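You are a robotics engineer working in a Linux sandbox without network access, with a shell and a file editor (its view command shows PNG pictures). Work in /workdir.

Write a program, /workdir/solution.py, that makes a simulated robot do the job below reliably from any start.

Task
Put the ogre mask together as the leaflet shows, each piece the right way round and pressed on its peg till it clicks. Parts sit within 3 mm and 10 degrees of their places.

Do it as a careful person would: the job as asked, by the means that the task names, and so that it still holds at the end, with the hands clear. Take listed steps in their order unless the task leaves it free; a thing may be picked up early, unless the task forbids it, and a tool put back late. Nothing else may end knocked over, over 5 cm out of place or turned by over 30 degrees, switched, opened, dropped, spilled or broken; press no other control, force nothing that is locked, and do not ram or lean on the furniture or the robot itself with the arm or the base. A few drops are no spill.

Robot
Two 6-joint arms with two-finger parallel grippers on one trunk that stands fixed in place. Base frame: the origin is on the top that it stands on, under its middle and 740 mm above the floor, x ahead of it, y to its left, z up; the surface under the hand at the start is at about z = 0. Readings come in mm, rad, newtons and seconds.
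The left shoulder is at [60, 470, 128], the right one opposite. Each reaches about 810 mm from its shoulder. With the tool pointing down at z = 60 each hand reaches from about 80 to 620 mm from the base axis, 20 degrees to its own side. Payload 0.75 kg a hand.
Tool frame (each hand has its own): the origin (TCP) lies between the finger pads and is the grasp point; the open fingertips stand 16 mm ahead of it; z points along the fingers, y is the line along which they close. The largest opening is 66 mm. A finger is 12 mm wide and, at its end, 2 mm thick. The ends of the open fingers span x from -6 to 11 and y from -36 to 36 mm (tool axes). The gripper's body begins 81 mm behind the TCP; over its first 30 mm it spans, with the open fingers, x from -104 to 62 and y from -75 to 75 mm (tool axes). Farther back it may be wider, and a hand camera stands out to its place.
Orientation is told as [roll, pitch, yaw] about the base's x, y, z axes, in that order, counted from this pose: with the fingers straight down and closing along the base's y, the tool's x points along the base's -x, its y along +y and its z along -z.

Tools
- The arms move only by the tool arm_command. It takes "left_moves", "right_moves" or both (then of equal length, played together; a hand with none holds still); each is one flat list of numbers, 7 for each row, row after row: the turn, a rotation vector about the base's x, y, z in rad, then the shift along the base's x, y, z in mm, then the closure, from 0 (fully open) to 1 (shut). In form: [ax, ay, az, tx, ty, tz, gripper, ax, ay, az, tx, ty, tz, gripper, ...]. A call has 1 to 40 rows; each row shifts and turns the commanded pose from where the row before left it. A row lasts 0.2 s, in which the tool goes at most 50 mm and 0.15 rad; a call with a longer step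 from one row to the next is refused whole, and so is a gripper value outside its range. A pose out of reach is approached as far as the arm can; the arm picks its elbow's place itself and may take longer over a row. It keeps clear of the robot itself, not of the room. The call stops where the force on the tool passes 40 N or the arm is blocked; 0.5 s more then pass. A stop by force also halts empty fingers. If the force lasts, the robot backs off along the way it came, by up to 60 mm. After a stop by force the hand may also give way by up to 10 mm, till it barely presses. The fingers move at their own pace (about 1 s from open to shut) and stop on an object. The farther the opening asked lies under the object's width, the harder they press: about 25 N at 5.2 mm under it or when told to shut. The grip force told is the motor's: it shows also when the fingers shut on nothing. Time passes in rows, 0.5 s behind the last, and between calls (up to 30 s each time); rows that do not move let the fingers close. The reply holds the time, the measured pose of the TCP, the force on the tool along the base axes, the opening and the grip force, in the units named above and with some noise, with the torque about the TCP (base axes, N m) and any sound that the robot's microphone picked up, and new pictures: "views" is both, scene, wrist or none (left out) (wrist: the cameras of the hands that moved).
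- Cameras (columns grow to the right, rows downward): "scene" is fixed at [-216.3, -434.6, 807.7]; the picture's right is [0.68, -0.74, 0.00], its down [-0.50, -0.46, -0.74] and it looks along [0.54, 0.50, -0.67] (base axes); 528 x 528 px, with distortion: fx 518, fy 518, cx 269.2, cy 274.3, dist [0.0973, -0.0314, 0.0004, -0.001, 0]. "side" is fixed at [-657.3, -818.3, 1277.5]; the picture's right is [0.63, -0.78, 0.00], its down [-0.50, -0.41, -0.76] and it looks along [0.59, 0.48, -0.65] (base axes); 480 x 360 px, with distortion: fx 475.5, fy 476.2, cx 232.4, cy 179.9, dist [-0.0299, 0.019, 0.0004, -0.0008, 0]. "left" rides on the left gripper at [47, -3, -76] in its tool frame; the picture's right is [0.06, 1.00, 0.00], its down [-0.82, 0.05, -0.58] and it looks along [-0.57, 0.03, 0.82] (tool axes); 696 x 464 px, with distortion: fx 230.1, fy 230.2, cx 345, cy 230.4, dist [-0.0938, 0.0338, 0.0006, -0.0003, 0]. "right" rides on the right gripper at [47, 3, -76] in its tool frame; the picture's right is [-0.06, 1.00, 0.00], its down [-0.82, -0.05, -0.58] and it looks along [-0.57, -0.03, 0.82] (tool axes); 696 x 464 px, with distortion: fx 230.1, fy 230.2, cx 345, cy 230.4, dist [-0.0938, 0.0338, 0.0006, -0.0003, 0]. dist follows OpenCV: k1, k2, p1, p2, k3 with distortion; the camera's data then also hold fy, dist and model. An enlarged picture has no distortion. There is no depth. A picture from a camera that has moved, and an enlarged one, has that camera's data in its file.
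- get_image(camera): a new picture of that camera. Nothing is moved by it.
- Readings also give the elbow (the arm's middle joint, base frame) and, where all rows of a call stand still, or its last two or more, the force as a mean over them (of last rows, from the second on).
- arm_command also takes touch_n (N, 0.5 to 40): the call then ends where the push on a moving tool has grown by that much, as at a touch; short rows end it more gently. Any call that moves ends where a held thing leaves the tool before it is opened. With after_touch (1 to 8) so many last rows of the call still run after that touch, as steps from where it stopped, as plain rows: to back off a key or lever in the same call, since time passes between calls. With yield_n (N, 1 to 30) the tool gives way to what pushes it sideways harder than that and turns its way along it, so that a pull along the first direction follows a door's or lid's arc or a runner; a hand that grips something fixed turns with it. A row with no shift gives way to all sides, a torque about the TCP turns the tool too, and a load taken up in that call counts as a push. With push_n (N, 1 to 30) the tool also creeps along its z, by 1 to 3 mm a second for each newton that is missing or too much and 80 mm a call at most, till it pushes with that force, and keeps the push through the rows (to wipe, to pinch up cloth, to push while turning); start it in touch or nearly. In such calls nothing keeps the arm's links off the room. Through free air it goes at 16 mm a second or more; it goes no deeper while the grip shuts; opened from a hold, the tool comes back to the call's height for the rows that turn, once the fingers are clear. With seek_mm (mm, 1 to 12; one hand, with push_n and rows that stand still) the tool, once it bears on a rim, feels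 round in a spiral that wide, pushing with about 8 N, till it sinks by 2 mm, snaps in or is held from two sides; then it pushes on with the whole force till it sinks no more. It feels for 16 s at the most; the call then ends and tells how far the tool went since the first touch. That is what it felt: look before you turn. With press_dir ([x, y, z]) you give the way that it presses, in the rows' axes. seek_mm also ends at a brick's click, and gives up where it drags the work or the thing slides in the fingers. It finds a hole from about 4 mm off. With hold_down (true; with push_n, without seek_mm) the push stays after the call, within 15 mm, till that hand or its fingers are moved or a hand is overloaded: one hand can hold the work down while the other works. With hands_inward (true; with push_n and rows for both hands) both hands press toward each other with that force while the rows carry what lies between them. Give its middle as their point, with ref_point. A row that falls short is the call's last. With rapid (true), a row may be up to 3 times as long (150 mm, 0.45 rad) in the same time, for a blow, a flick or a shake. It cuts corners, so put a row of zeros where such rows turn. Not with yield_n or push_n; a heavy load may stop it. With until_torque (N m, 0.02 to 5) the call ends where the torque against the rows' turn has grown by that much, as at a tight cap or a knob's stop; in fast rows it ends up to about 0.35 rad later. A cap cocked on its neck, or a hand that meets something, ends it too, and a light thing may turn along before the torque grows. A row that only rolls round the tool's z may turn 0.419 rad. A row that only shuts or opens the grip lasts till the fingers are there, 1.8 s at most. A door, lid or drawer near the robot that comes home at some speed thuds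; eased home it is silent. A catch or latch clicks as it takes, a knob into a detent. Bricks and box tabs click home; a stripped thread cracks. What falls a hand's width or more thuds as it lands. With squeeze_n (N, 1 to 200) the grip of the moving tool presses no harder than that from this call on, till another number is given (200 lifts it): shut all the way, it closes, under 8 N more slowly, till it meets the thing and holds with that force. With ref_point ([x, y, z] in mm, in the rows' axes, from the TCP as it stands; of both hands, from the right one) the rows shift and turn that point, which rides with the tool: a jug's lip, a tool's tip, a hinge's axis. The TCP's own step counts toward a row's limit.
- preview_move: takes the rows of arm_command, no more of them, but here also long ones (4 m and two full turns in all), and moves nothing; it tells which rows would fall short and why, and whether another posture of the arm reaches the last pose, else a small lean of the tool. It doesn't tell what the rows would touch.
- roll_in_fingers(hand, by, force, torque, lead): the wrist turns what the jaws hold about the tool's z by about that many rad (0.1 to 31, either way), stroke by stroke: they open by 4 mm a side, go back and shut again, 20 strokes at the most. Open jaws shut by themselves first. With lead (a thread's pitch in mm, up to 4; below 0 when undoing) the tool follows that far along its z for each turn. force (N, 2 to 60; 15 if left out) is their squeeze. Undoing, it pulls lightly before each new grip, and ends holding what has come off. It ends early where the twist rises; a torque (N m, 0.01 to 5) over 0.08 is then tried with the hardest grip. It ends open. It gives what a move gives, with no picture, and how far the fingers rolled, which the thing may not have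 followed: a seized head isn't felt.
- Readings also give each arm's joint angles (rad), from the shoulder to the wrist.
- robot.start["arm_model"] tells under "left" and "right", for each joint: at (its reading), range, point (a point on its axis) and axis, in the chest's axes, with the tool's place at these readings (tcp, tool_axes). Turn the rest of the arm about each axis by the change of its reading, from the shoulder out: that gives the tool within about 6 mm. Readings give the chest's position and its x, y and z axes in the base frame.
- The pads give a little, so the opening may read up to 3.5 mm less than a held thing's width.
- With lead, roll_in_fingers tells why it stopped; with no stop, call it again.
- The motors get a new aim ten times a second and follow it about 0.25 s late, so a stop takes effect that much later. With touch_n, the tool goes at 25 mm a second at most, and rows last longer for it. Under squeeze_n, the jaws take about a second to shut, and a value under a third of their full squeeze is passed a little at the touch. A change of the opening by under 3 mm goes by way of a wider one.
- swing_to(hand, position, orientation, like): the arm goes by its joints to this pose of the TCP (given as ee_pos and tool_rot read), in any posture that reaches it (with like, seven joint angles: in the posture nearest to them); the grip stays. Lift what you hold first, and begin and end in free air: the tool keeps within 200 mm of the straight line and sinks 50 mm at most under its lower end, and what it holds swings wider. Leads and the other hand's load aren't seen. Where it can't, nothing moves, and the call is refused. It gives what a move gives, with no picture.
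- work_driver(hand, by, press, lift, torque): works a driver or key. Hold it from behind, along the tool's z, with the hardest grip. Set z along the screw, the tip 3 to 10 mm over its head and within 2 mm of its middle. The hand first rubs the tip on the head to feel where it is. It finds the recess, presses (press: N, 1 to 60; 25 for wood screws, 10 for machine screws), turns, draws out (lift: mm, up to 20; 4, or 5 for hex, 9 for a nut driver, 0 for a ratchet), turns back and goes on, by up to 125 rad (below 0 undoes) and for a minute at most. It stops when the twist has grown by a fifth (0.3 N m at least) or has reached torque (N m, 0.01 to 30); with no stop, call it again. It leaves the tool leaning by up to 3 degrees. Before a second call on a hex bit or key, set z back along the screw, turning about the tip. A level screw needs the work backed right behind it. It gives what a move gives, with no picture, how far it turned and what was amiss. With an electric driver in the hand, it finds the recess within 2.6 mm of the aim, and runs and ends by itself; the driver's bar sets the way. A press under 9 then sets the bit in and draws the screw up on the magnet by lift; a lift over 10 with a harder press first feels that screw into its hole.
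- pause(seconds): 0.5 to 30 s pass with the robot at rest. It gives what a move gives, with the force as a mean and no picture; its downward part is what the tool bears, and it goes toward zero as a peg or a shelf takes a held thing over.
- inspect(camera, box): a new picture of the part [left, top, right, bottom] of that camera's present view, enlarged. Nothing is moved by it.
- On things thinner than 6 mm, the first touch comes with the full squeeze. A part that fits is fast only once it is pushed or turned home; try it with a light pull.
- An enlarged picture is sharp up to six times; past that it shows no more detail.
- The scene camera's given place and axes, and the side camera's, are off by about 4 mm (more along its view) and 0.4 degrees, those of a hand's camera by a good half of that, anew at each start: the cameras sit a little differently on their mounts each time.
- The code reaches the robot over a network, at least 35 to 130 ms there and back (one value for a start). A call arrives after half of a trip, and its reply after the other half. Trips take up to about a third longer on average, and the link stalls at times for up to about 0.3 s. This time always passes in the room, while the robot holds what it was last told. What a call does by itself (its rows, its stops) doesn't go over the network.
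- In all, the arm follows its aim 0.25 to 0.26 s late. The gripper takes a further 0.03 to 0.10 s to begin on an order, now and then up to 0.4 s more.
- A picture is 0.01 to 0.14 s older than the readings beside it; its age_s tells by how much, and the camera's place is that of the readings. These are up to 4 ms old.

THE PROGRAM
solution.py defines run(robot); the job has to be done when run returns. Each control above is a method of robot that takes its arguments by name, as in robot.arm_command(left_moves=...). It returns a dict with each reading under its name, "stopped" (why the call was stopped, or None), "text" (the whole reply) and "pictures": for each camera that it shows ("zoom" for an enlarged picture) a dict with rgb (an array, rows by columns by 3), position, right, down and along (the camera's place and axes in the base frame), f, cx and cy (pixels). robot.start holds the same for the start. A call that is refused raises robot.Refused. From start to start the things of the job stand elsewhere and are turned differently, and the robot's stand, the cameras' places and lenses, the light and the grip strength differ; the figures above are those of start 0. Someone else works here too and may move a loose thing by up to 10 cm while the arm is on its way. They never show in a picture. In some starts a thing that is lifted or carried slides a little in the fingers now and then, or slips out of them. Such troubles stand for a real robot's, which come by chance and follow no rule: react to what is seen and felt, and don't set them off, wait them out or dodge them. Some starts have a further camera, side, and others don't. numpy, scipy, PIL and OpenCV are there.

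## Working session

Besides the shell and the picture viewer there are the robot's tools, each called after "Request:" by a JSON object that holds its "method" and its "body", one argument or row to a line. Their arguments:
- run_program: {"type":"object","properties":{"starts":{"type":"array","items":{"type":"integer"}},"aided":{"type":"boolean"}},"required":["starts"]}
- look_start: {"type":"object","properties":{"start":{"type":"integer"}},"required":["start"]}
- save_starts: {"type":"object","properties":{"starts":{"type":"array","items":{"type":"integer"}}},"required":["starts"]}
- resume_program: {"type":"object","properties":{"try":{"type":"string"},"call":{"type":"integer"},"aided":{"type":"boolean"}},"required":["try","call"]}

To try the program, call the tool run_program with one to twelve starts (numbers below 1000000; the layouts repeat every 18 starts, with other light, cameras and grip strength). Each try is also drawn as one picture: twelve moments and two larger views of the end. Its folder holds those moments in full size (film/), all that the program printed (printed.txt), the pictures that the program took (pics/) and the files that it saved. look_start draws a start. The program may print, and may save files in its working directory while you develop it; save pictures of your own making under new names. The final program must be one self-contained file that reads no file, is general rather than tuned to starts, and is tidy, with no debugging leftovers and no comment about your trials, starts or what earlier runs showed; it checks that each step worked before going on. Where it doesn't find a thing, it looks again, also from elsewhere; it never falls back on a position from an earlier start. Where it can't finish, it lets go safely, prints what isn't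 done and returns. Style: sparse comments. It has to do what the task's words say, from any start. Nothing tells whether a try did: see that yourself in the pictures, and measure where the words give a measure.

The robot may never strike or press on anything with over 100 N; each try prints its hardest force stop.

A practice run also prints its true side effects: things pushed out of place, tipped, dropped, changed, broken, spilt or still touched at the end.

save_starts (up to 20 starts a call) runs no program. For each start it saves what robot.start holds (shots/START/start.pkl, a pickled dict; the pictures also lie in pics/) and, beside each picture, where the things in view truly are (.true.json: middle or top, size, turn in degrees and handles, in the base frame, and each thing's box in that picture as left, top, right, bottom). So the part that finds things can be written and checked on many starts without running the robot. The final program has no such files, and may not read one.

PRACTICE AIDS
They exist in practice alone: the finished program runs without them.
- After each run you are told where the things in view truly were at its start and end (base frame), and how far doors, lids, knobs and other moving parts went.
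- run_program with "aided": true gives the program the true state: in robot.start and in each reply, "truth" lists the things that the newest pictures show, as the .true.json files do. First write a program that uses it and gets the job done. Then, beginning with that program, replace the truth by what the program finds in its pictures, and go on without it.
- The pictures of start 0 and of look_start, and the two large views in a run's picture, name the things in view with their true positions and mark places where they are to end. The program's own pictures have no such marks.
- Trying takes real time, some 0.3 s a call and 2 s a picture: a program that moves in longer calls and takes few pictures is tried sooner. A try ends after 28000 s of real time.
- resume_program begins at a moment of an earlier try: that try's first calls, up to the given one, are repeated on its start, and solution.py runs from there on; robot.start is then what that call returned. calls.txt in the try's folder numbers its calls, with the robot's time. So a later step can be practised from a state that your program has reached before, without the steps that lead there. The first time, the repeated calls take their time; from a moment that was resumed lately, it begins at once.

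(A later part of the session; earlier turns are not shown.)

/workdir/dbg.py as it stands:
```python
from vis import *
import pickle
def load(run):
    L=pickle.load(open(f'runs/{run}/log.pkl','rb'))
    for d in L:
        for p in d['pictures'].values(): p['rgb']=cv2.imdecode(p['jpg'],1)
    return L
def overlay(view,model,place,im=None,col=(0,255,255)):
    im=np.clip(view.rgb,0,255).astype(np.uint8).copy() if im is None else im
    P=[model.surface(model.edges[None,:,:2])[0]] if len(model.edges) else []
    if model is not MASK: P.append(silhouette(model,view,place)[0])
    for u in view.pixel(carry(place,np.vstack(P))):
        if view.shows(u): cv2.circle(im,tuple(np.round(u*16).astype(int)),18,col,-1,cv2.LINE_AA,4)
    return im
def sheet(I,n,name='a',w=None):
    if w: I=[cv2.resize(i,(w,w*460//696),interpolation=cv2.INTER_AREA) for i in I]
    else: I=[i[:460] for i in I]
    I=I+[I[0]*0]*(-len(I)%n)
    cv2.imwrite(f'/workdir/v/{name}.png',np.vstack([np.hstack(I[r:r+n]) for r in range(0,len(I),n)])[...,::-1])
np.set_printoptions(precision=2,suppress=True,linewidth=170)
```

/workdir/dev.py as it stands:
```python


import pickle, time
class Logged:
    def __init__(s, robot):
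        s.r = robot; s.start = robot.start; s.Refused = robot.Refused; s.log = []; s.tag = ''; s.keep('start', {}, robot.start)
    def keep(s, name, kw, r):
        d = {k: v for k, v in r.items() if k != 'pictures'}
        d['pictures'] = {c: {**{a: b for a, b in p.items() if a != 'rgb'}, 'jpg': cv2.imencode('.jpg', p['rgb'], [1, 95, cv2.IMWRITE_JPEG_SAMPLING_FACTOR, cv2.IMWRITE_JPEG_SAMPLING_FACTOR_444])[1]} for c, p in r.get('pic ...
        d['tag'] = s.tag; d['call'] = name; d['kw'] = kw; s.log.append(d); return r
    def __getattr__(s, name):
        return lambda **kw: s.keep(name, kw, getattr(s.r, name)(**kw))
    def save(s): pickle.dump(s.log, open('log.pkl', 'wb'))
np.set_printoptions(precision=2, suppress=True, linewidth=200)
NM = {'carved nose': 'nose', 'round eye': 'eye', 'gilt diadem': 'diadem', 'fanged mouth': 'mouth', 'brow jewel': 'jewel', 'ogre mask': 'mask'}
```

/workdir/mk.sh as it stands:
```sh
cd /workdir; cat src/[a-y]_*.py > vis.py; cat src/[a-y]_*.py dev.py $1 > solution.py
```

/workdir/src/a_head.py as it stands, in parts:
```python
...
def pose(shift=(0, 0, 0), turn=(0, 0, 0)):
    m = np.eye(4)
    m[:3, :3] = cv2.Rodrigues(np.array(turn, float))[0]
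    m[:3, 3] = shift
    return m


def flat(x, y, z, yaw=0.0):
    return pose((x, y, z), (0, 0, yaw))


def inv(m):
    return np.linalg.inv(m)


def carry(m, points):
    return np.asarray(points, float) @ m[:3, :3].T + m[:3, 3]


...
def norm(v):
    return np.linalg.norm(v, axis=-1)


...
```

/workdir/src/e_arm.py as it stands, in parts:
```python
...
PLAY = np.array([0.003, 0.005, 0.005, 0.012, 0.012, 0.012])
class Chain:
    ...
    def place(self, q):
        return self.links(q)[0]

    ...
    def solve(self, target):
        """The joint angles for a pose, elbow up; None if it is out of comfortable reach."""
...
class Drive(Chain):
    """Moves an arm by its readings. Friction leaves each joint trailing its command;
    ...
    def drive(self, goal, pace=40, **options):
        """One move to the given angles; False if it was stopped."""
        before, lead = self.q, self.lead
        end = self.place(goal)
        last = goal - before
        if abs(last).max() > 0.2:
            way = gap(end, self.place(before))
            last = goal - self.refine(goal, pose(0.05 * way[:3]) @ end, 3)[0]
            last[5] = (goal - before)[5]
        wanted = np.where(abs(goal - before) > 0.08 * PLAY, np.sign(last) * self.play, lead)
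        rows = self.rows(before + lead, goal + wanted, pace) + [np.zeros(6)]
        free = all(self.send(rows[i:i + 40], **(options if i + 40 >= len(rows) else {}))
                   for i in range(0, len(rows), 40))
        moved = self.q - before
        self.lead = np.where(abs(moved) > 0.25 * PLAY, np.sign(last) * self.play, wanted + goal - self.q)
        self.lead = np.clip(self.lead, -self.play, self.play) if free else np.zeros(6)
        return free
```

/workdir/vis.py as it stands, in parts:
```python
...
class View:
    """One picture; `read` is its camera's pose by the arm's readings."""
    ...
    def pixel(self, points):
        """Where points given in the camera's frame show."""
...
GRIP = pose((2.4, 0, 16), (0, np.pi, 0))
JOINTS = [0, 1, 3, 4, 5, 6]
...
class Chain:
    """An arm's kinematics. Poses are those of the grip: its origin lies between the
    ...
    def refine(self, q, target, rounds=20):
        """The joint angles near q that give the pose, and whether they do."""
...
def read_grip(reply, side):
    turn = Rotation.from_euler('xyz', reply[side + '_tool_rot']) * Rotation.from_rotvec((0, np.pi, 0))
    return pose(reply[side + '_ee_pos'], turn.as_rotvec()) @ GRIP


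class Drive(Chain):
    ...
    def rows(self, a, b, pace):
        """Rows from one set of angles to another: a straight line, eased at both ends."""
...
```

Request:
{"method": "run_program", "body": {
  "starts": [10,3]
}}

```text
start 10: the program ran to its end; ended at 91 s after 62 calls; force stops 0; side effects: none; picture: runs/007_start10/film.png
truly, at the start (base frame, mm): ogre mask middle [286.0, -77.0, 19.0], turned -98.0 degrees; carved nose middle [96.0, 55.0, 15.0], turned -114.0 degrees; round eye middle [351.0, 137.0, 10.0], turned -26.0 degrees; round eye middle [223.0, 210.0, 10.0], turned -172.0 degrees; gilt diadem middle [449.0, 177.0, 12.0], turned 18.0 degrees; eyebrow middle [279.0, 106.0, 8.0], turned -116.0 degrees; eyebrow middle [315.0, 205.0, 8.0], turned -121.0 degrees; fanged mouth middle [68.0, 150.0, 8.0], turned -50.0 degrees; moustache middle [206.0, 320.0, 8.0], turned 61.0 degrees; ear ornament middle [361.0, 307.0, 10.0], turned -114.0 degrees; ear ornament middle [454.0, 351.0, 10.0], turned 137.0 degrees; brow jewel middle [411.0, 250.0, 8.0], turned -17.0 degrees; leaflet middle [601.0, -142.0, 133.0], turned -103.0 degrees
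truly, at the end (base frame, mm): ogre mask middle [286.0, -77.0, 19.0], turned -98.0 degrees; carved nose middle [96.0, 55.0, 15.0], turned -114.0 degrees; round eye middle [351.0, 137.0, 10.0], turned -26.0 degrees; round eye middle [223.0, 210.0, 10.0], turned -172.0 degrees; gilt diadem middle [449.0, 177.0, 12.0], turned 18.0 degrees; eyebrow middle [279.0, 106.0, 8.0], turned -116.0 degrees; eyebrow middle [315.0, 205.0, 8.0], turned -121.0 degrees; fanged mouth middle [68.0, 150.0, 8.0], turned -50.0 degrees; moustache middle [206.0, 320.0, 8.0], turned 61.0 degrees; ear ornament middle [361.0, 307.0, 10.0], turned -114.0 degrees; ear ornament middle [454.0, 351.0, 10.0], turned 137.0 degrees; brow jewel middle [411.0, 250.0, 8.0], turned -17.0 degrees; leaflet middle [601.0, -142.0, 133.0], turned -103.0 degrees; enamel tin middle [553.0, -534.0, 26.0], turned -99.0 degrees; enamel tin middle [621.0, -489.0, 26.0], turned -99.0 degrees
31] [0.93 0.55 0.93] [ -2.61   2.9   -5.34 -16.46  11.8   15.26]
left [0.84 0.03 1.74 0.   1.37 0.84] [  1.01 -10.99  17.68  12.35 -17.4   10.4 ]
lost [-1.22 -6.31  2.89  8.66 -1.66 -0.34]
lost [ 1.45 20.92 10.58 11.21  4.81  3.66]
lost [ 0.53 24.04 13.38  9.66  9.72  2.98]
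lost [ 4.38 24.3  13.72  9.05 10.48  6.96]
0 0 [-3.38 -7.98 -3.49] [-1.01  0.76  0.47] [ -8.78 -10.87   1.57 -21.98  13.4  -13.2 ]
0 1 [ 1.26  6.1  -4.31] [ 1.69  0.6  -0.14] [  6.81 -10.68  -1.2   11.85 -17.2    7.12]
0 2 [-1.02 -6.22 -1.02] [-1.38  0.18  1.28] [ -2.4   -2.22  -0.54 -18.87  18.5  -21.41]
0 3 [1.65 5.75 1.77] [ 0.98 -0.11 -1.3 ] [  6.25   3.14   2.25  12.97 -17.09  26.4 ]
0 4 [-2.08 -6.26  1.46] [-1.19 -0.33  1.17] [ -9.87   3.94   0.3  -10.07  14.97 -28.46]
1 0 [1.14 5.4  1.69] [ 1.08 -0.31 -0.01] [  2.29   4.47   0.41  16.63 -15.93  -1.13]
1 1 [-1.88 -7.12  0.6 ] [-1.66  0.13 -1.21] [ -4.69   1.18   0.87 -20.57  18.86  20.48]
1 2 [ 1.58  8.16 -1.01] [ 1.89 -0.06  1.37] [  4.64  -0.42  -2.51  22.73 -21.45 -24.1 ]
1 3 [-0.64 -7.25 -1.01] [-1.78  0.02 -1.21] [ -2.47  -0.79  -2.1  -20.24  26.66  22.5 ]
1 4 [ 0.74  6.53 -0.3 ] [1.66 0.07 0.68] [  2.57  -1.39   0.98  18.23 -22.55 -13.29]
2 0 [-0.81 -5.72  1.76] [-1.21 -0.16  0.31] [ -4.93   1.38   4.46 -12.47  11.67  -8.23]
2 1 [ 0.8   7.1  -0.32] [ 1.5   0.16 -1.18] [  5.61   0.09  -0.99  15.42 -20.62  23.32]
2 2 [-1.15 -6.12 -0.34] [-1.44 -0.02  1.34] [ -3.56   0.79  -1.88 -17.09  19.67 -24.18]
2 3 [0.73 5.32 0.07] [ 1.21  0.06 -1.18] [  3.4   -0.35   0.82  13.39 -16.97  21.53]
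2 4 [-0.98 -6.57 -1.03] [-1.26  0.08  1.23] [ -4.55  -3.47   0.94 -16.26  17.63 -23.27]
3 0 [ 0.5   5.34 -1.41] [ 1.59  0.3  -1.19] [  2.18  -6.15   2.88  15.08 -20.88  19.85]
3 1 [ 0.38 -5.69 -2.  ] [-1.38  0.37  1.21] [  2.96  -6.24   0.9  -21.58  18.62 -14.09]
3 2 [ 0.3   5.51 -0.92] [ 1.44 -0.05 -1.31] [  0.43  -0.81  -1.9   17.84 -15.3   19.66]
3 3 [-1.04 -5.71  0.29] [-1.49  0.08  1.1 ] [ -1.51   1.6   -0.74 -19.19  17.18 -16.99]
3 4 [1.65 6.16 1.37] [ 1.33 -0.23 -0.91] [  3.8    1.8    2.73  18.98 -19.02  15.73]
4 0 [-0.09 -5.87 -1.83] [-1.2   0.12  1.23] [ -1.47  -5.11   0.29 -15.81  19.12 -19.98]
4 1 [-0.1   7.67  0.37] [ 1.77  0.14 -1.29] [  2.75   1.5   -0.28  18.55 -26.46  21.36]
4 2 [-1.4  -6.48  0.17] [-1.6   0.12  1.23] [ -2.48   1.04  -0.46 -20.59  18.91 -20.04]
4 3 [1.41 5.36 0.85] [ 1.38 -0.26 -1.3 ] [  1.17  -0.17   3.37  19.55 -18.56  19.73]
4 4 [-0.66 -5.93  0.96] [-1.43  0.01  1.23] [ -2.05   0.72   2.62 -17.04  15.27 -20.25]

start 3: the program ran to its end; ended at 89 s after 62 calls; force stops 0; side effects: none; picture: runs/007_start3/film.png
truly, at the start (base frame, mm): ogre mask middle [235.0, -130.0, 19.0], turned -95.0 degrees; carved nose middle [287.0, 99.0, 15.0], turned -78.0 degrees; round eye middle [292.0, 313.0, 10.0], turned -12.0 degrees; round eye middle [137.0, 99.0, 10.0], turned -122.0 degrees; gilt diadem middle [429.0, 80.0, 12.0], turned -85.0 degrees; eyebrow middle [179.0, 293.0, 8.0], turned 166.0 degrees; eyebrow middle [183.0, 152.0, 8.0], turned -82.0 degrees; fanged mouth middle [281.0, 191.0, 8.0], turned 43.0 degrees; moustache middle [408.0, 271.0, 8.0], turned 127.0 degrees; ear ornament middle [472.0, 351.0, 10.0], turned 50.0 degrees; ear ornament middle [537.0, 177.0, 10.0], turned 2.0 degrees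; brow jewel middle [272.0, 267.0, 8.0], turned 43.0 degrees; leaflet middle [583.0, -159.0, 133.0], turned -99.0 degrees
truly, at the end (base frame, mm): ogre mask middle [235.0, -130.0, 19.0], turned -95.0 degrees; carved nose middle [287.0, 99.0, 15.0], turned -78.0 degrees; round eye middle [292.0, 313.0, 10.0], turned -12.0 degrees; round eye middle [137.0, 99.0, 10.0], turned -122.0 degrees; gilt diadem middle [429.0, 80.0, 12.0], turned -85.0 degrees; eyebrow middle [179.0, 293.0, 8.0], turned 166.0 degrees; eyebrow middle [183.0, 152.0, 8.0], turned -82.0 degrees; fanged mouth middle [281.0, 191.0, 8.0], turned 43.0 degrees; moustache middle [408.0, 271.0, 8.0], turned 127.0 degrees; ear ornament middle [472.0, 351.0, 10.0], turned 50.0 degrees; ear ornament middle [537.0, 177.0, 10.0], turned 2.0 degrees; brow jewel middle [272.0, 267.0, 8.0], turned 43.0 degrees; leaflet middle [583.0, -159.0, 133.0], turned -99.0 degrees; enamel tin middle [518.0, -569.0, 26.0], turned -99.0 degrees; enamel tin middle [586.0, -525.0, 26.0], turned -99.0 degrees
4 [-3.18  5.43 -0.31] [1.33 0.49 0.99] [ -3.19   0.94  -2.31 -18.88  17.38  15.92]
left [0.84 0.03 1.74 0.   1.37 0.84] [ 2.19 17.19 -0.82 -2.47  0.1  14.64]
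lost [-0.67 21.8  14.85  9.2  12.68 -3.48]
lost [ 4.3  20.13 12.48 13.93  6.69 -2.48]
lost [ 3.4  18.91 10.64 13.18  5.42 -1.29]
lost [ 4.99 21.17 13.11  8.35  8.1   4.32]
0 0 [ 0.97 -5.14 -3.23] [-0.51 -0.14  0.31] [ -4.99 -10.52   2.02  -4.25  16.72  -9.59]
0 1 [-3.28  2.26 -3.69] [ 1.15  1.09 -0.43] [ -2.03  -8.93  -1.4   -0.97 -17.31   5.62]
0 2 [ 4.03 -2.61 -0.16] [-0.95 -0.72  1.51] [  4.72  -0.39   0.22  -1.84  20.92 -21.39]
0 3 [-3.28  3.2   0.3 ] [ 0.87  0.74 -1.01] [ -1.15   0.92  -0.07   0.41 -20.85  16.33]
0 4 [ 1.37 -2.61  0.45] [-0.67 -0.49  0.88] [ -1.     1.18   0.24  -1.59  12.94 -16.09]
1 0 [-2.39  2.44 -0.58] [ 0.53  0.51 -0.12] [ -0.21   1.74  -4.13  -0.92 -10.3    2.05]
1 1 [ 2.62 -2.77  1.17] [-0.93 -0.61  0.11] [ 2.01  1.98  1.79 -2.25 15.53  0.49]
1 2 [-2.02  2.95  1.01] [ 0.92  0.27 -0.  ] [ -3.08   1.49   1.67   6.96 -18.47  -4.52]
1 3 [-1.46 -5.62  0.71] [-1.6   0.42 -0.81] [  0.86   1.27   1.11 -23.84  14.54  19.81]
1 4 [ 1.45  4.82 -0.02] [ 1.31 -0.32  0.79] [  0.3   -0.52   0.83  19.53 -14.06 -17.67]
2 0 [-0.57 -5.81  1.27] [-1.2   0.07  0.14] [ -2.99  -1.62   6.44 -15.21   9.89  -2.77]
2 1 [ 0.87  5.12 -2.53] [ 1.2  -0.06 -1.07] [ 2.42 -1.58 -6.46 14.86 -7.03 18.44]
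2 2 [-1.65 -4.2  -1.42] [-1.07  0.36  0.99] [ -0.84  -0.54  -4.04 -17.43  14.12 -15.31]
2 3 [1.86 5.53 0.65] [ 1.59 -0.42 -1.19] [ -0.22  -1.57   4.47  24.26 -18.79  15.97]
2 4 [-0.14 -6.26  0.27] [-1.59  0.28  1.34] [  1.6   -2.49   4.24 -22.68  15.39 -17.95]
3 0 [0.02 6.33 1.78] [ 1.21 -0.12 -1.02] [  2.46   6.14  -1.21  16.08 -19.18  16.95]
3 1 [-1.62 -6.18  0.18] [-1.38  0.03  1.21] [ -4.84   1.12  -0.53 -17.17  16.55 -22.71]
3 2 [ 1.33  5.35 -0.31] [ 1.2   0.17 -1.59] [  5.73  -2.74   2.39  11.9  -17.27  31.09]
3 3 [-0.86 -5.11 -0.21] [-1.09  0.15  1.38] [ -2.31  -1.81   1.58 -15.27  12.31 -23.5 ]
3 4 [ 1.81  4.45 -0.44] [ 1.28 -0.46 -1.03] [ -0.58  -1.5    0.6   21.46 -10.23  13.01]
4 0 [-1.2  -6.18 -1.11] [-0.91  0.52  1.22] [ -3.24  -8.92   7.34 -17.74   7.46 -21.21]
4 1 [1.81 6.28 0.75] [ 1.09 -0.27 -1.29] [  5.49   3.83  -2.03  16.23 -13.38  24.77]
4 2 [-2.18 -4.64  1.88] [-1.43  0.41  1.4 ] [  0.26   4.36   1.14 -22.36   8.42 -19.75]
4 3 [1.26 4.49 0.53] [ 1.1  -0.78 -1.47] [-2.93  4.43 -3.39 23.37 -6.79 18.07]
4 4 [-1.61 -4.35  0.68] [-1.49  0.53  1.39] [  3.2    2.67  -0.8  -24.49  11.54 -16.43]
```

```bash
cd /workdir && grep -h -E "^(lost|left|right)" runs/007_start*/printed.txt; python3 - <<'EOF'
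from dbg import *
for run in ('007_start10','007_start3'):
    L=pickle.load(open(f'runs/{run}/log.pkl','rb')); st=L[0]
    for side in ('right','left'):
        c=Chain(st,side); A=read_grip(st,side)@inv(GRIP); qa=c.home; rows=[]; qp=c.home
        for d in L[1:]:
            if side+'_moves' not in d['kw']: continue
            for r in np.reshape(d['kw'][side+'_moves'],(-1,7)):
                p=A[:3,3]+r[3:6]; A=pose(turn=r[:3])@A; A[:3,3]=p
            q=c.refine(np.array(d[side+'_joint angles'])[JOINTS],read_grip(d,side))[0]; qa=c.refine(q,A@GRIP)[0]
            rows.append(np.r_[qa-q,q-qp]); qp=q
        R=np.array(rows[1:-1])*1000
        print(run,side)
        for j in range(6):
            up=R[R[:,6+j]>2,j]; dn=R[R[:,6+j]<-2,j]; print('  j',j,'up %.1f+-%.1f (%d)  down %.1f+-%.1f (%d)  play %.1f'%(up.mean(),up.std(),len(up),dn.mean(),dn.std(),len(dn),(up.mean()-dn.mean())/2))
EOF
```

```text
right [1.05 0.32 1.35 0.   1.48 1.05] [ -5.26   4.35   4.18   1.73  -7.5  -12.45]
lost [ 0.21 27.67 15.06  5.49  7.8   2.65]
lost [ 3.01 25.29 13.49  7.52  5.15  3.24]
lost [ 1.89 21.75  8.48  8.4   1.97  1.99]
lost [ 2.7  25.16  9.27  6.38  2.79  7.  ]
left [0.84 0.03 1.74 0.   1.37 0.84] [  1.01 -10.99  17.68  12.35 -17.4   10.4 ]
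lost [-1.22 -6.31  2.89  8.66 -1.66 -0.34]
lost [ 1.45 20.92 10.58 11.21  4.81  3.66]
lost [ 0.53 24.04 13.38  9.66  9.72  2.98]
lost [ 4.38 24.3  13.72  9.05 10.48  6.96]
right [1.05 0.32 1.35 0.   1.48 1.05] [ 0.95  5.07  1.42  7.09 -4.7  -8.77]
lost [ 3.97 26.62 21.1   3.88 16.08 -0.42]
lost [ 4.36 26.29 20.22 11.   17.23  5.28]
lost [ 2.88 27.03 22.04 10.53 17.    4.89]
lost [ 3.92 25.57 20.89  4.93 12.98  2.47]
left [0.84 0.03 1.74 0.   1.37 0.84] [ 2.19 17.19 -0.82 -2.47  0.1  14.64]
lost [-0.67 21.8  14.85  9.2  12.68 -3.48]
lost [ 4.3  20.13 12.48 13.93  6.69 -2.48]
lost [ 3.4  18.91 10.64 13.18  5.42 -1.29]
lost [ 4.99 21.17 13.11  8.35  8.1   4.32]
007_start10 right
  j 0 up 3.5+-0.9 (10)  down -0.2+-1.1 (10)  play 1.8
  j 1 up 15.9+-2.6 (4)  down -8.1+-2.2 (4)  play 12.0
  j 2 up -2.0+-1.8 (8)  down -12.5+-3.1 (9)  play 5.2
  j 3 up 1.2+-2.0 (14)  down -4.0+-2.1 (15)  play 2.6
  j 4 up 6.0+-3.2 (15)  down -2.8+-2.5 (14)  play 4.4
  j 5 up 5.1+-2.7 (15)  down -1.5+-2.2 (14)  play 3.3
007_start10 left
  j 0 up 0.2+-1.8 (13)  down -1.9+-1.6 (14)  play 1.0
  j 1 up 10.6+-2.1 (8)  down -7.8+-2.9 (7)  play 9.2
  j 2 up -6.2+-1.2 (9)  down -17.4+-1.8 (9)  play 5.6
  j 3 up 6.5+-2.2 (14)  down -0.9+-2.4 (15)  play 3.7
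  j 4 up 6.1+-3.3 (15)  down 0.1+-2.5 (14)  play 3.0
  j 5 up -0.1+-2.9 (14)  down -4.5+-2.7 (15)  play 2.2
007_start3 right
  j 0 up -0.0+-1.2 (10)  down -3.0+-1.2 (13)  play 1.5
  j 1 up 15.2+-2.3 (3)  down -9.8+-1.1 (4)  play 12.5
  j 2 up 1.4+-3.1 (9)  down -13.4+-4.9 (11)  play 7.4
  j 3 up 3.0+-2.3 (14)  down -3.3+-2.1 (15)  play 3.2
  j 4 up 5.4+-2.6 (15)  down -4.6+-3.6 (14)  play 5.0
  j 5 up 1.9+-3.3 (15)  down -5.3+-1.4 (14)  play 3.6
007_start3 left
  j 0 up 1.2+-1.9 (12)  down -3.8+-1.5 (12)  play 2.5
  j 1 up 10.1+-2.2 (5)  down -9.1+-2.2 (8)  play 9.6
  j 2 up 4.7+-2.8 (10)  down -9.3+-2.7 (9)  play 7.0
  j 3 up 6.7+-2.7 (13)  down 1.3+-2.4 (11)  play 2.7
  j 4 up 1.3+-2.8 (15)  down -8.5+-2.4 (14)  play 4.9
  j 5 up -0.7+-2.9 (13)  down -5.4+-2.5 (15)  play 2.3
```

```bash
cd /workdir && sed -i 's/^PLAY = .*/PLAY = np.array([0.0015, 0.010, 0.0055, 0.0025, 0.0035, 0.0025])/' src/e_arm.py && python3 - <<'EOF'
s=open('/workdir/src/e_arm.py').read()
s=s.replace("abs(goal - before) > 0.08 * PLAY","abs(goal - before) > 0.001").replace("abs(moved) > 0.25 * PLAY","abs(moved) > 0.002")
open('/workdir/src/e_arm.py','w').write(s)
EOF
cat > e4.py <<'EOF'
def run(robot):
    robot = Logged(robot); rng = np.random.default_rng(1)
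    tr = robot.start['truth']; tr = tr['things'] if isinstance(tr, dict) else tr
    M = np.array([t['centre'] for t in tr if t['name'] == 'ogre mask'][0]) + (0, 0, 11)
    A = {s: Drive(robot, s) for s in ('left', 'right')}
    for side in ('right', 'left'):
        a = A[side]; n = 0
        p = a.place(a.q)[:3, 3]; a.drive(a.solve(flat(p[0], p[1], 260, 0)))
        while n < 22:
            if side == 'right': P = np.array([rng.uniform(150, 400), rng.uniform(-330, 60), rng.uniform(110, 260)])
            else: P = np.array([rng.uniform(150, 470), rng.uniform(-40, 330), rng.uniform(110, 260)])
            T = flat(*P, rng.uniform(-np.pi, np.pi)) @ pose(turn=(rng.normal(0, .1), rng.normal(-.1, .2), 0))
            q = a.solve(T)
            if q is None: continue
            B = carry(T, [(0, 0, 100), (100, 0, 120)])
            if B[:, 0].max() > 450 and B[:, 1].min() < 170 or B[:, 1].max() > 370 or norm(B[:, :2]).min() < 170: continue
            C = T @ inv(GRIP) @ pose((47, 0, -76)); d = carry(inv(C), M); al = np.array([-.57, 0, .82]); dn = np.array([-.82, 0, -.57])
            u, v = d[1] / (d @ al), d @ dn / (d @ al)
            if d @ al < 50 or abs(u) > 1.1 or v > .1 or v < -.7: continue
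            robot.tag = f'{side}{n}'; a.drive(q, views='wrist'); V = View(a.reply['pictures'][side]); n += 1
            c = V.pixel(carry(inv(V.read), M)); w = np.clip(150 * 230 / (d @ al), 39, 232); c = np.clip(c, (1.5 * w, w), (696 - 1.5 * w, 464 - w))
            robot.inspect(camera=side, box=[int(x) for x in (c[0] - 1.5 * w, c[1] - w, c[0] + 1.5 * w, c[1] + w)])
        a.drive(a.solve(flat(250, -400 if side == 'right' else 300, 260, 0)))
    robot.save()
EOF
bash mk.sh e4.py
```

```text
(no output)
```

Request:
{"method": "run_program", "body": {
  "starts": [0,2,7,13],
  "aided": true
}}

```text
start 0: the program ran to its end; ended at 232 s after 99 calls; force stops 0; side effects: none; picture: runs/008_start0/film.png
truly, at the start (base frame, mm): ogre mask middle [309.0, -107.0, 19.0], turned -99.0 degrees; carved nose middle [151.0, 45.0, 15.0], turned -160.0 degrees; round eye middle [370.0, 213.0, 10.0], turned 22.0 degrees; round eye middle [517.0, 334.0, 10.0], turned -64.0 degrees; gilt diadem middle [451.0, 108.0, 12.0], turned -90.0 degrees; eyebrow middle [102.0, 284.0, 8.0], turned -143.0 degrees; eyebrow middle [317.0, 281.0, 8.0], turned 120.0 degrees; fanged mouth middle [280.0, 241.0, 8.0], turned 141.0 degrees; moustache middle [665.0, 238.0, 8.0], turned -15.0 degrees; ear ornament middle [362.0, 352.0, 10.0], turned 98.0 degrees; ear ornament middle [507.0, 189.0, 10.0], turned 36.0 degrees; brow jewel middle [313.0, 149.0, 8.0], turned -17.0 degrees; enamel tin middle [553.0, -534.0, 26.0], turned -99.0 degrees; enamel tin middle [535.0, -642.0, 26.0], turned -99.0 degrees; enamel tin middle [621.0, -489.0, 26.0], turned -99.0 degrees; enamel tin middle [603.0, -598.0, 26.0], turned -99.0 degrees
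truly, at the end (base frame, mm): ogre mask middle [309.0, -107.0, 19.0], turned -99.0 degrees; carved nose middle [151.0, 45.0, 15.0], turned -160.0 degrees; round eye middle [370.0, 213.0, 10.0], turned 22.0 degrees; round eye middle [517.0, 334.0, 10.0], turned -64.0 degrees; gilt diadem middle [451.0, 108.0, 12.0], turned -90.0 degrees; eyebrow middle [102.0, 284.0, 8.0], turned -143.0 degrees; eyebrow middle [317.0, 281.0, 8.0], turned 120.0 degrees; fanged mouth middle [280.0, 241.0, 8.0], turned 141.0 degrees; moustache middle [665.0, 238.0, 8.0], turned -15.0 degrees; ear ornament middle [362.0, 352.0, 10.0], turned 98.0 degrees; ear ornament middle [507.0, 189.0, 10.0], turned 36.0 degrees; brow jewel middle [313.0, 149.0, 8.0], turned -17.0 degrees; enamel tin middle [553.0, -534.0, 26.0], turned -99.0 degrees
truly, parts that move: desk fan speed dial turns from 0 (shut) to 120 (open) degrees: 0 at the start, 0 to 0 on the way, 0 at the end

start 2: the program crashed; ended at 0 s after 0 calls; force stops 0; side effects: none; picture: runs/008_start2/film.png
truly, at the start (base frame, mm): ogre mask middle [272.0, -91.0, 19.0], turned -91.0 degrees; carved nose middle [254.0, 169.0, 15.0], turned 137.0 degrees; round eye middle [497.0, 210.0, 10.0], turned 62.0 degrees; round eye middle [109.0, 160.0, 10.0], turned -30.0 degrees; gilt diadem middle [454.0, 112.0, 12.0], turned -93.0 degrees; eyebrow middle [101.0, 30.0, 8.0], turned 4.0 degrees; eyebrow middle [295.0, 267.0, 8.0], turned 100.0 degrees; fanged mouth middle [100.0, 291.0, 8.0], turned 8.0 degrees; moustache middle [384.0, 211.0, 8.0], turned -106.0 degrees; ear ornament middle [587.0, 302.0, 10.0], turned -158.0 degrees; ear ornament middle [221.0, 353.0, 10.0], turned 144.0 degrees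; brow jewel middle [428.0, 313.0, 8.0], turned -178.0 degrees; leaflet middle [596.0, -143.0, 133.0], turned -99.0 degrees
truly, at the end (base frame, mm): ogre mask middle [272.0, -91.0, 19.0], turned -91.0 degrees; carved nose middle [254.0, 169.0, 15.0], turned 137.0 degrees; round eye middle [497.0, 210.0, 10.0], turned 62.0 degrees; round eye middle [109.0, 160.0, 10.0], turned -30.0 degrees; gilt diadem middle [454.0, 112.0, 12.0], turned -93.0 degrees; eyebrow middle [101.0, 30.0, 8.0], turned 4.0 degrees; eyebrow middle [295.0, 267.0, 8.0], turned 100.0 degrees; fanged mouth middle [100.0, 291.0, 8.0], turned 8.0 degrees; moustache middle [384.0, 211.0, 8.0], turned -106.0 degrees; ear ornament middle [587.0, 302.0, 10.0], turned -158.0 degrees; ear ornament middle [221.0, 353.0, 10.0], turned 144.0 degrees; brow jewel middle [428.0, 313.0, 8.0], turned -178.0 degrees; leaflet middle [596.0, -143.0, 133.0], turned -99.0 degrees
Traceback (most recent call last):
  File "solution.py", line 696, in run
    p = a.place(a.q)[:3, 3]; a.drive(a.solve(flat(p[0], p[1], 260, 0)))
                             ~~~~~~~^^^^^^^^^^^^^^^^^^^^^^^^^^^^^^^^^^^
  File "solution.py", line 660, in drive
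    end = self.place(goal)
  File "solution.py", line 573, in place
    return self.links(q)[0]
           ~~~~~~~~~~^^^
  File "solution.py", line 564, in links
    for point, axis, angle in zip(self.points, self.axes, q - self.home):
                                                          ~~^~~~~~~~~~~
TypeError: unsupported operand type(s) for -: 'NoneType' and 'float'

start 7: the program crashed; ended at 0 s after 0 calls; force stops 0; side effects: none; picture: runs/008_start7/film.png
truly, at the start (base frame, mm): ogre mask middle [247.0, -144.0, 19.0], turned -106.0 degrees; carved nose middle [362.0, 16.0, 15.0], turned -96.0 degrees; round eye middle [135.0, 31.0, 10.0], turned 117.0 degrees; round eye middle [259.0, 239.0, 10.0], turned 94.0 degrees; gilt diadem middle [437.0, 106.0, 12.0], turned -133.0 degrees; eyebrow middle [169.0, 181.0, 8.0], turned -7.0 degrees; eyebrow middle [340.0, 323.0, 8.0], turned -145.0 degrees; fanged mouth middle [171.0, 292.0, 8.0], turned -9.0 degrees; moustache middle [292.0, 142.0, 8.0], turned 20.0 degrees; ear ornament middle [381.0, 219.0, 10.0], turned -107.0 degrees; ear ornament middle [526.0, 212.0, 10.0], turned -100.0 degrees; brow jewel middle [121.0, 98.0, 8.0], turned -85.0 degrees; leaflet middle [583.0, -159.0, 133.0], turned -99.0 degrees
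truly, at the end (base frame, mm): ogre mask middle [247.0, -144.0, 19.0], turned -106.0 degrees; carved nose middle [362.0, 16.0, 15.0], turned -96.0 degrees; round eye middle [135.0, 31.0, 10.0], turned 117.0 degrees; round eye middle [259.0, 239.0, 10.0], turned 94.0 degrees; gilt diadem middle [437.0, 106.0, 12.0], turned -133.0 degrees; eyebrow middle [169.0, 181.0, 8.0], turned -7.0 degrees; eyebrow middle [340.0, 323.0, 8.0], turned -145.0 degrees; fanged mouth middle [171.0, 292.0, 8.0], turned -9.0 degrees; moustache middle [292.0, 142.0, 8.0], turned 20.0 degrees; ear ornament middle [381.0, 219.0, 10.0], turned -107.0 degrees; ear ornament middle [526.0, 212.0, 10.0], turned -100.0 degrees; brow jewel middle [121.0, 98.0, 8.0], turned -85.0 degrees; leaflet middle [583.0, -159.0, 133.0], turned -99.0 degrees
Traceback (most recent call last):
  File "solution.py", line 696, in run
    p = a.place(a.q)[:3, 3]; a.drive(a.solve(flat(p[0], p[1], 260, 0)))
                             ~~~~~~~^^^^^^^^^^^^^^^^^^^^^^^^^^^^^^^^^^^
  File "solution.py", line 660, in drive
    end = self.place(goal)
  File "solution.py", line 573, in place
    return self.links(q)[0]
           ~~~~~~~~~~^^^
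  File "solution.py", line 564, in links
    for point, axis, angle in zip(self.points, self.axes, q - self.home):
                                                          ~~^~~~~~~~~~~
TypeError: unsupported operand type(s) for -: 'NoneType' and 'float'

start 13: the program ran to its end; ended at 244 s after 100 calls; force stops 0; side effects: none; picture: runs/008_start13/film.png
truly, at the start (base frame, mm): ogre mask middle [244.0, -142.0, 19.0], turned -104.0 degrees; carved nose middle [328.0, 50.0, 15.0], turned -99.0 degrees; round eye middle [375.0, 247.0, 10.0], turned -76.0 degrees; round eye middle [481.0, 226.0, 10.0], turned -9.0 degrees; gilt diadem middle [412.0, 72.0, 12.0], turned -98.0 degrees; eyebrow middle [100.0, 4.0, 8.0], turned 163.0 degrees; eyebrow middle [226.0, 193.0, 8.0], turned 162.0 degrees; fanged mouth middle [150.0, 265.0, 8.0], turned -128.0 degrees; moustache middle [333.0, 160.0, 8.0], turned -99.0 degrees; ear ornament middle [512.0, 133.0, 10.0], turned -106.0 degrees; ear ornament middle [386.0, 346.0, 10.0], turned 31.0 degrees; brow jewel middle [313.0, 325.0, 8.0], turned -20.0 degrees; leaflet middle [583.0, -159.0, 133.0], turned -99.0 degrees
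truly, at the end (base frame, mm): ogre mask middle [244.0, -142.0, 19.0], turned -104.0 degrees; carved nose middle [328.0, 50.0, 15.0], turned -99.0 degrees; round eye middle [375.0, 247.0, 10.0], turned -76.0 degrees; round eye middle [481.0, 226.0, 10.0], turned -9.0 degrees; gilt diadem middle [412.0, 72.0, 12.0], turned -98.0 degrees; eyebrow middle [100.0, 4.0, 8.0], turned 163.0 degrees; eyebrow middle [226.0, 193.0, 8.0], turned 162.0 degrees; fanged mouth middle [150.0, 265.0, 8.0], turned -128.0 degrees; moustache middle [333.0, 160.0, 8.0], turned -99.0 degrees; ear ornament middle [512.0, 133.0, 10.0], turned -106.0 degrees; ear ornament middle [386.0, 346.0, 10.0], turned 31.0 degrees; brow jewel middle [313.0, 325.0, 8.0], turned -20.0 degrees; enamel tin middle [518.0, -569.0, 26.0], turned -99.0 degrees; enamel tin middle [586.0, -525.0, 26.0], turned -99.0 degrees
truly, parts that move: desk fan speed dial turns from 0 (shut) to 120 (open) degrees: 0 at the start, 0 to 0 on the way, 0 at the end; desk fan vanes turns from 0 (shut) to 180 (open) degrees: 0 at the start, 0 to 0 on the way, 0 at the end
```

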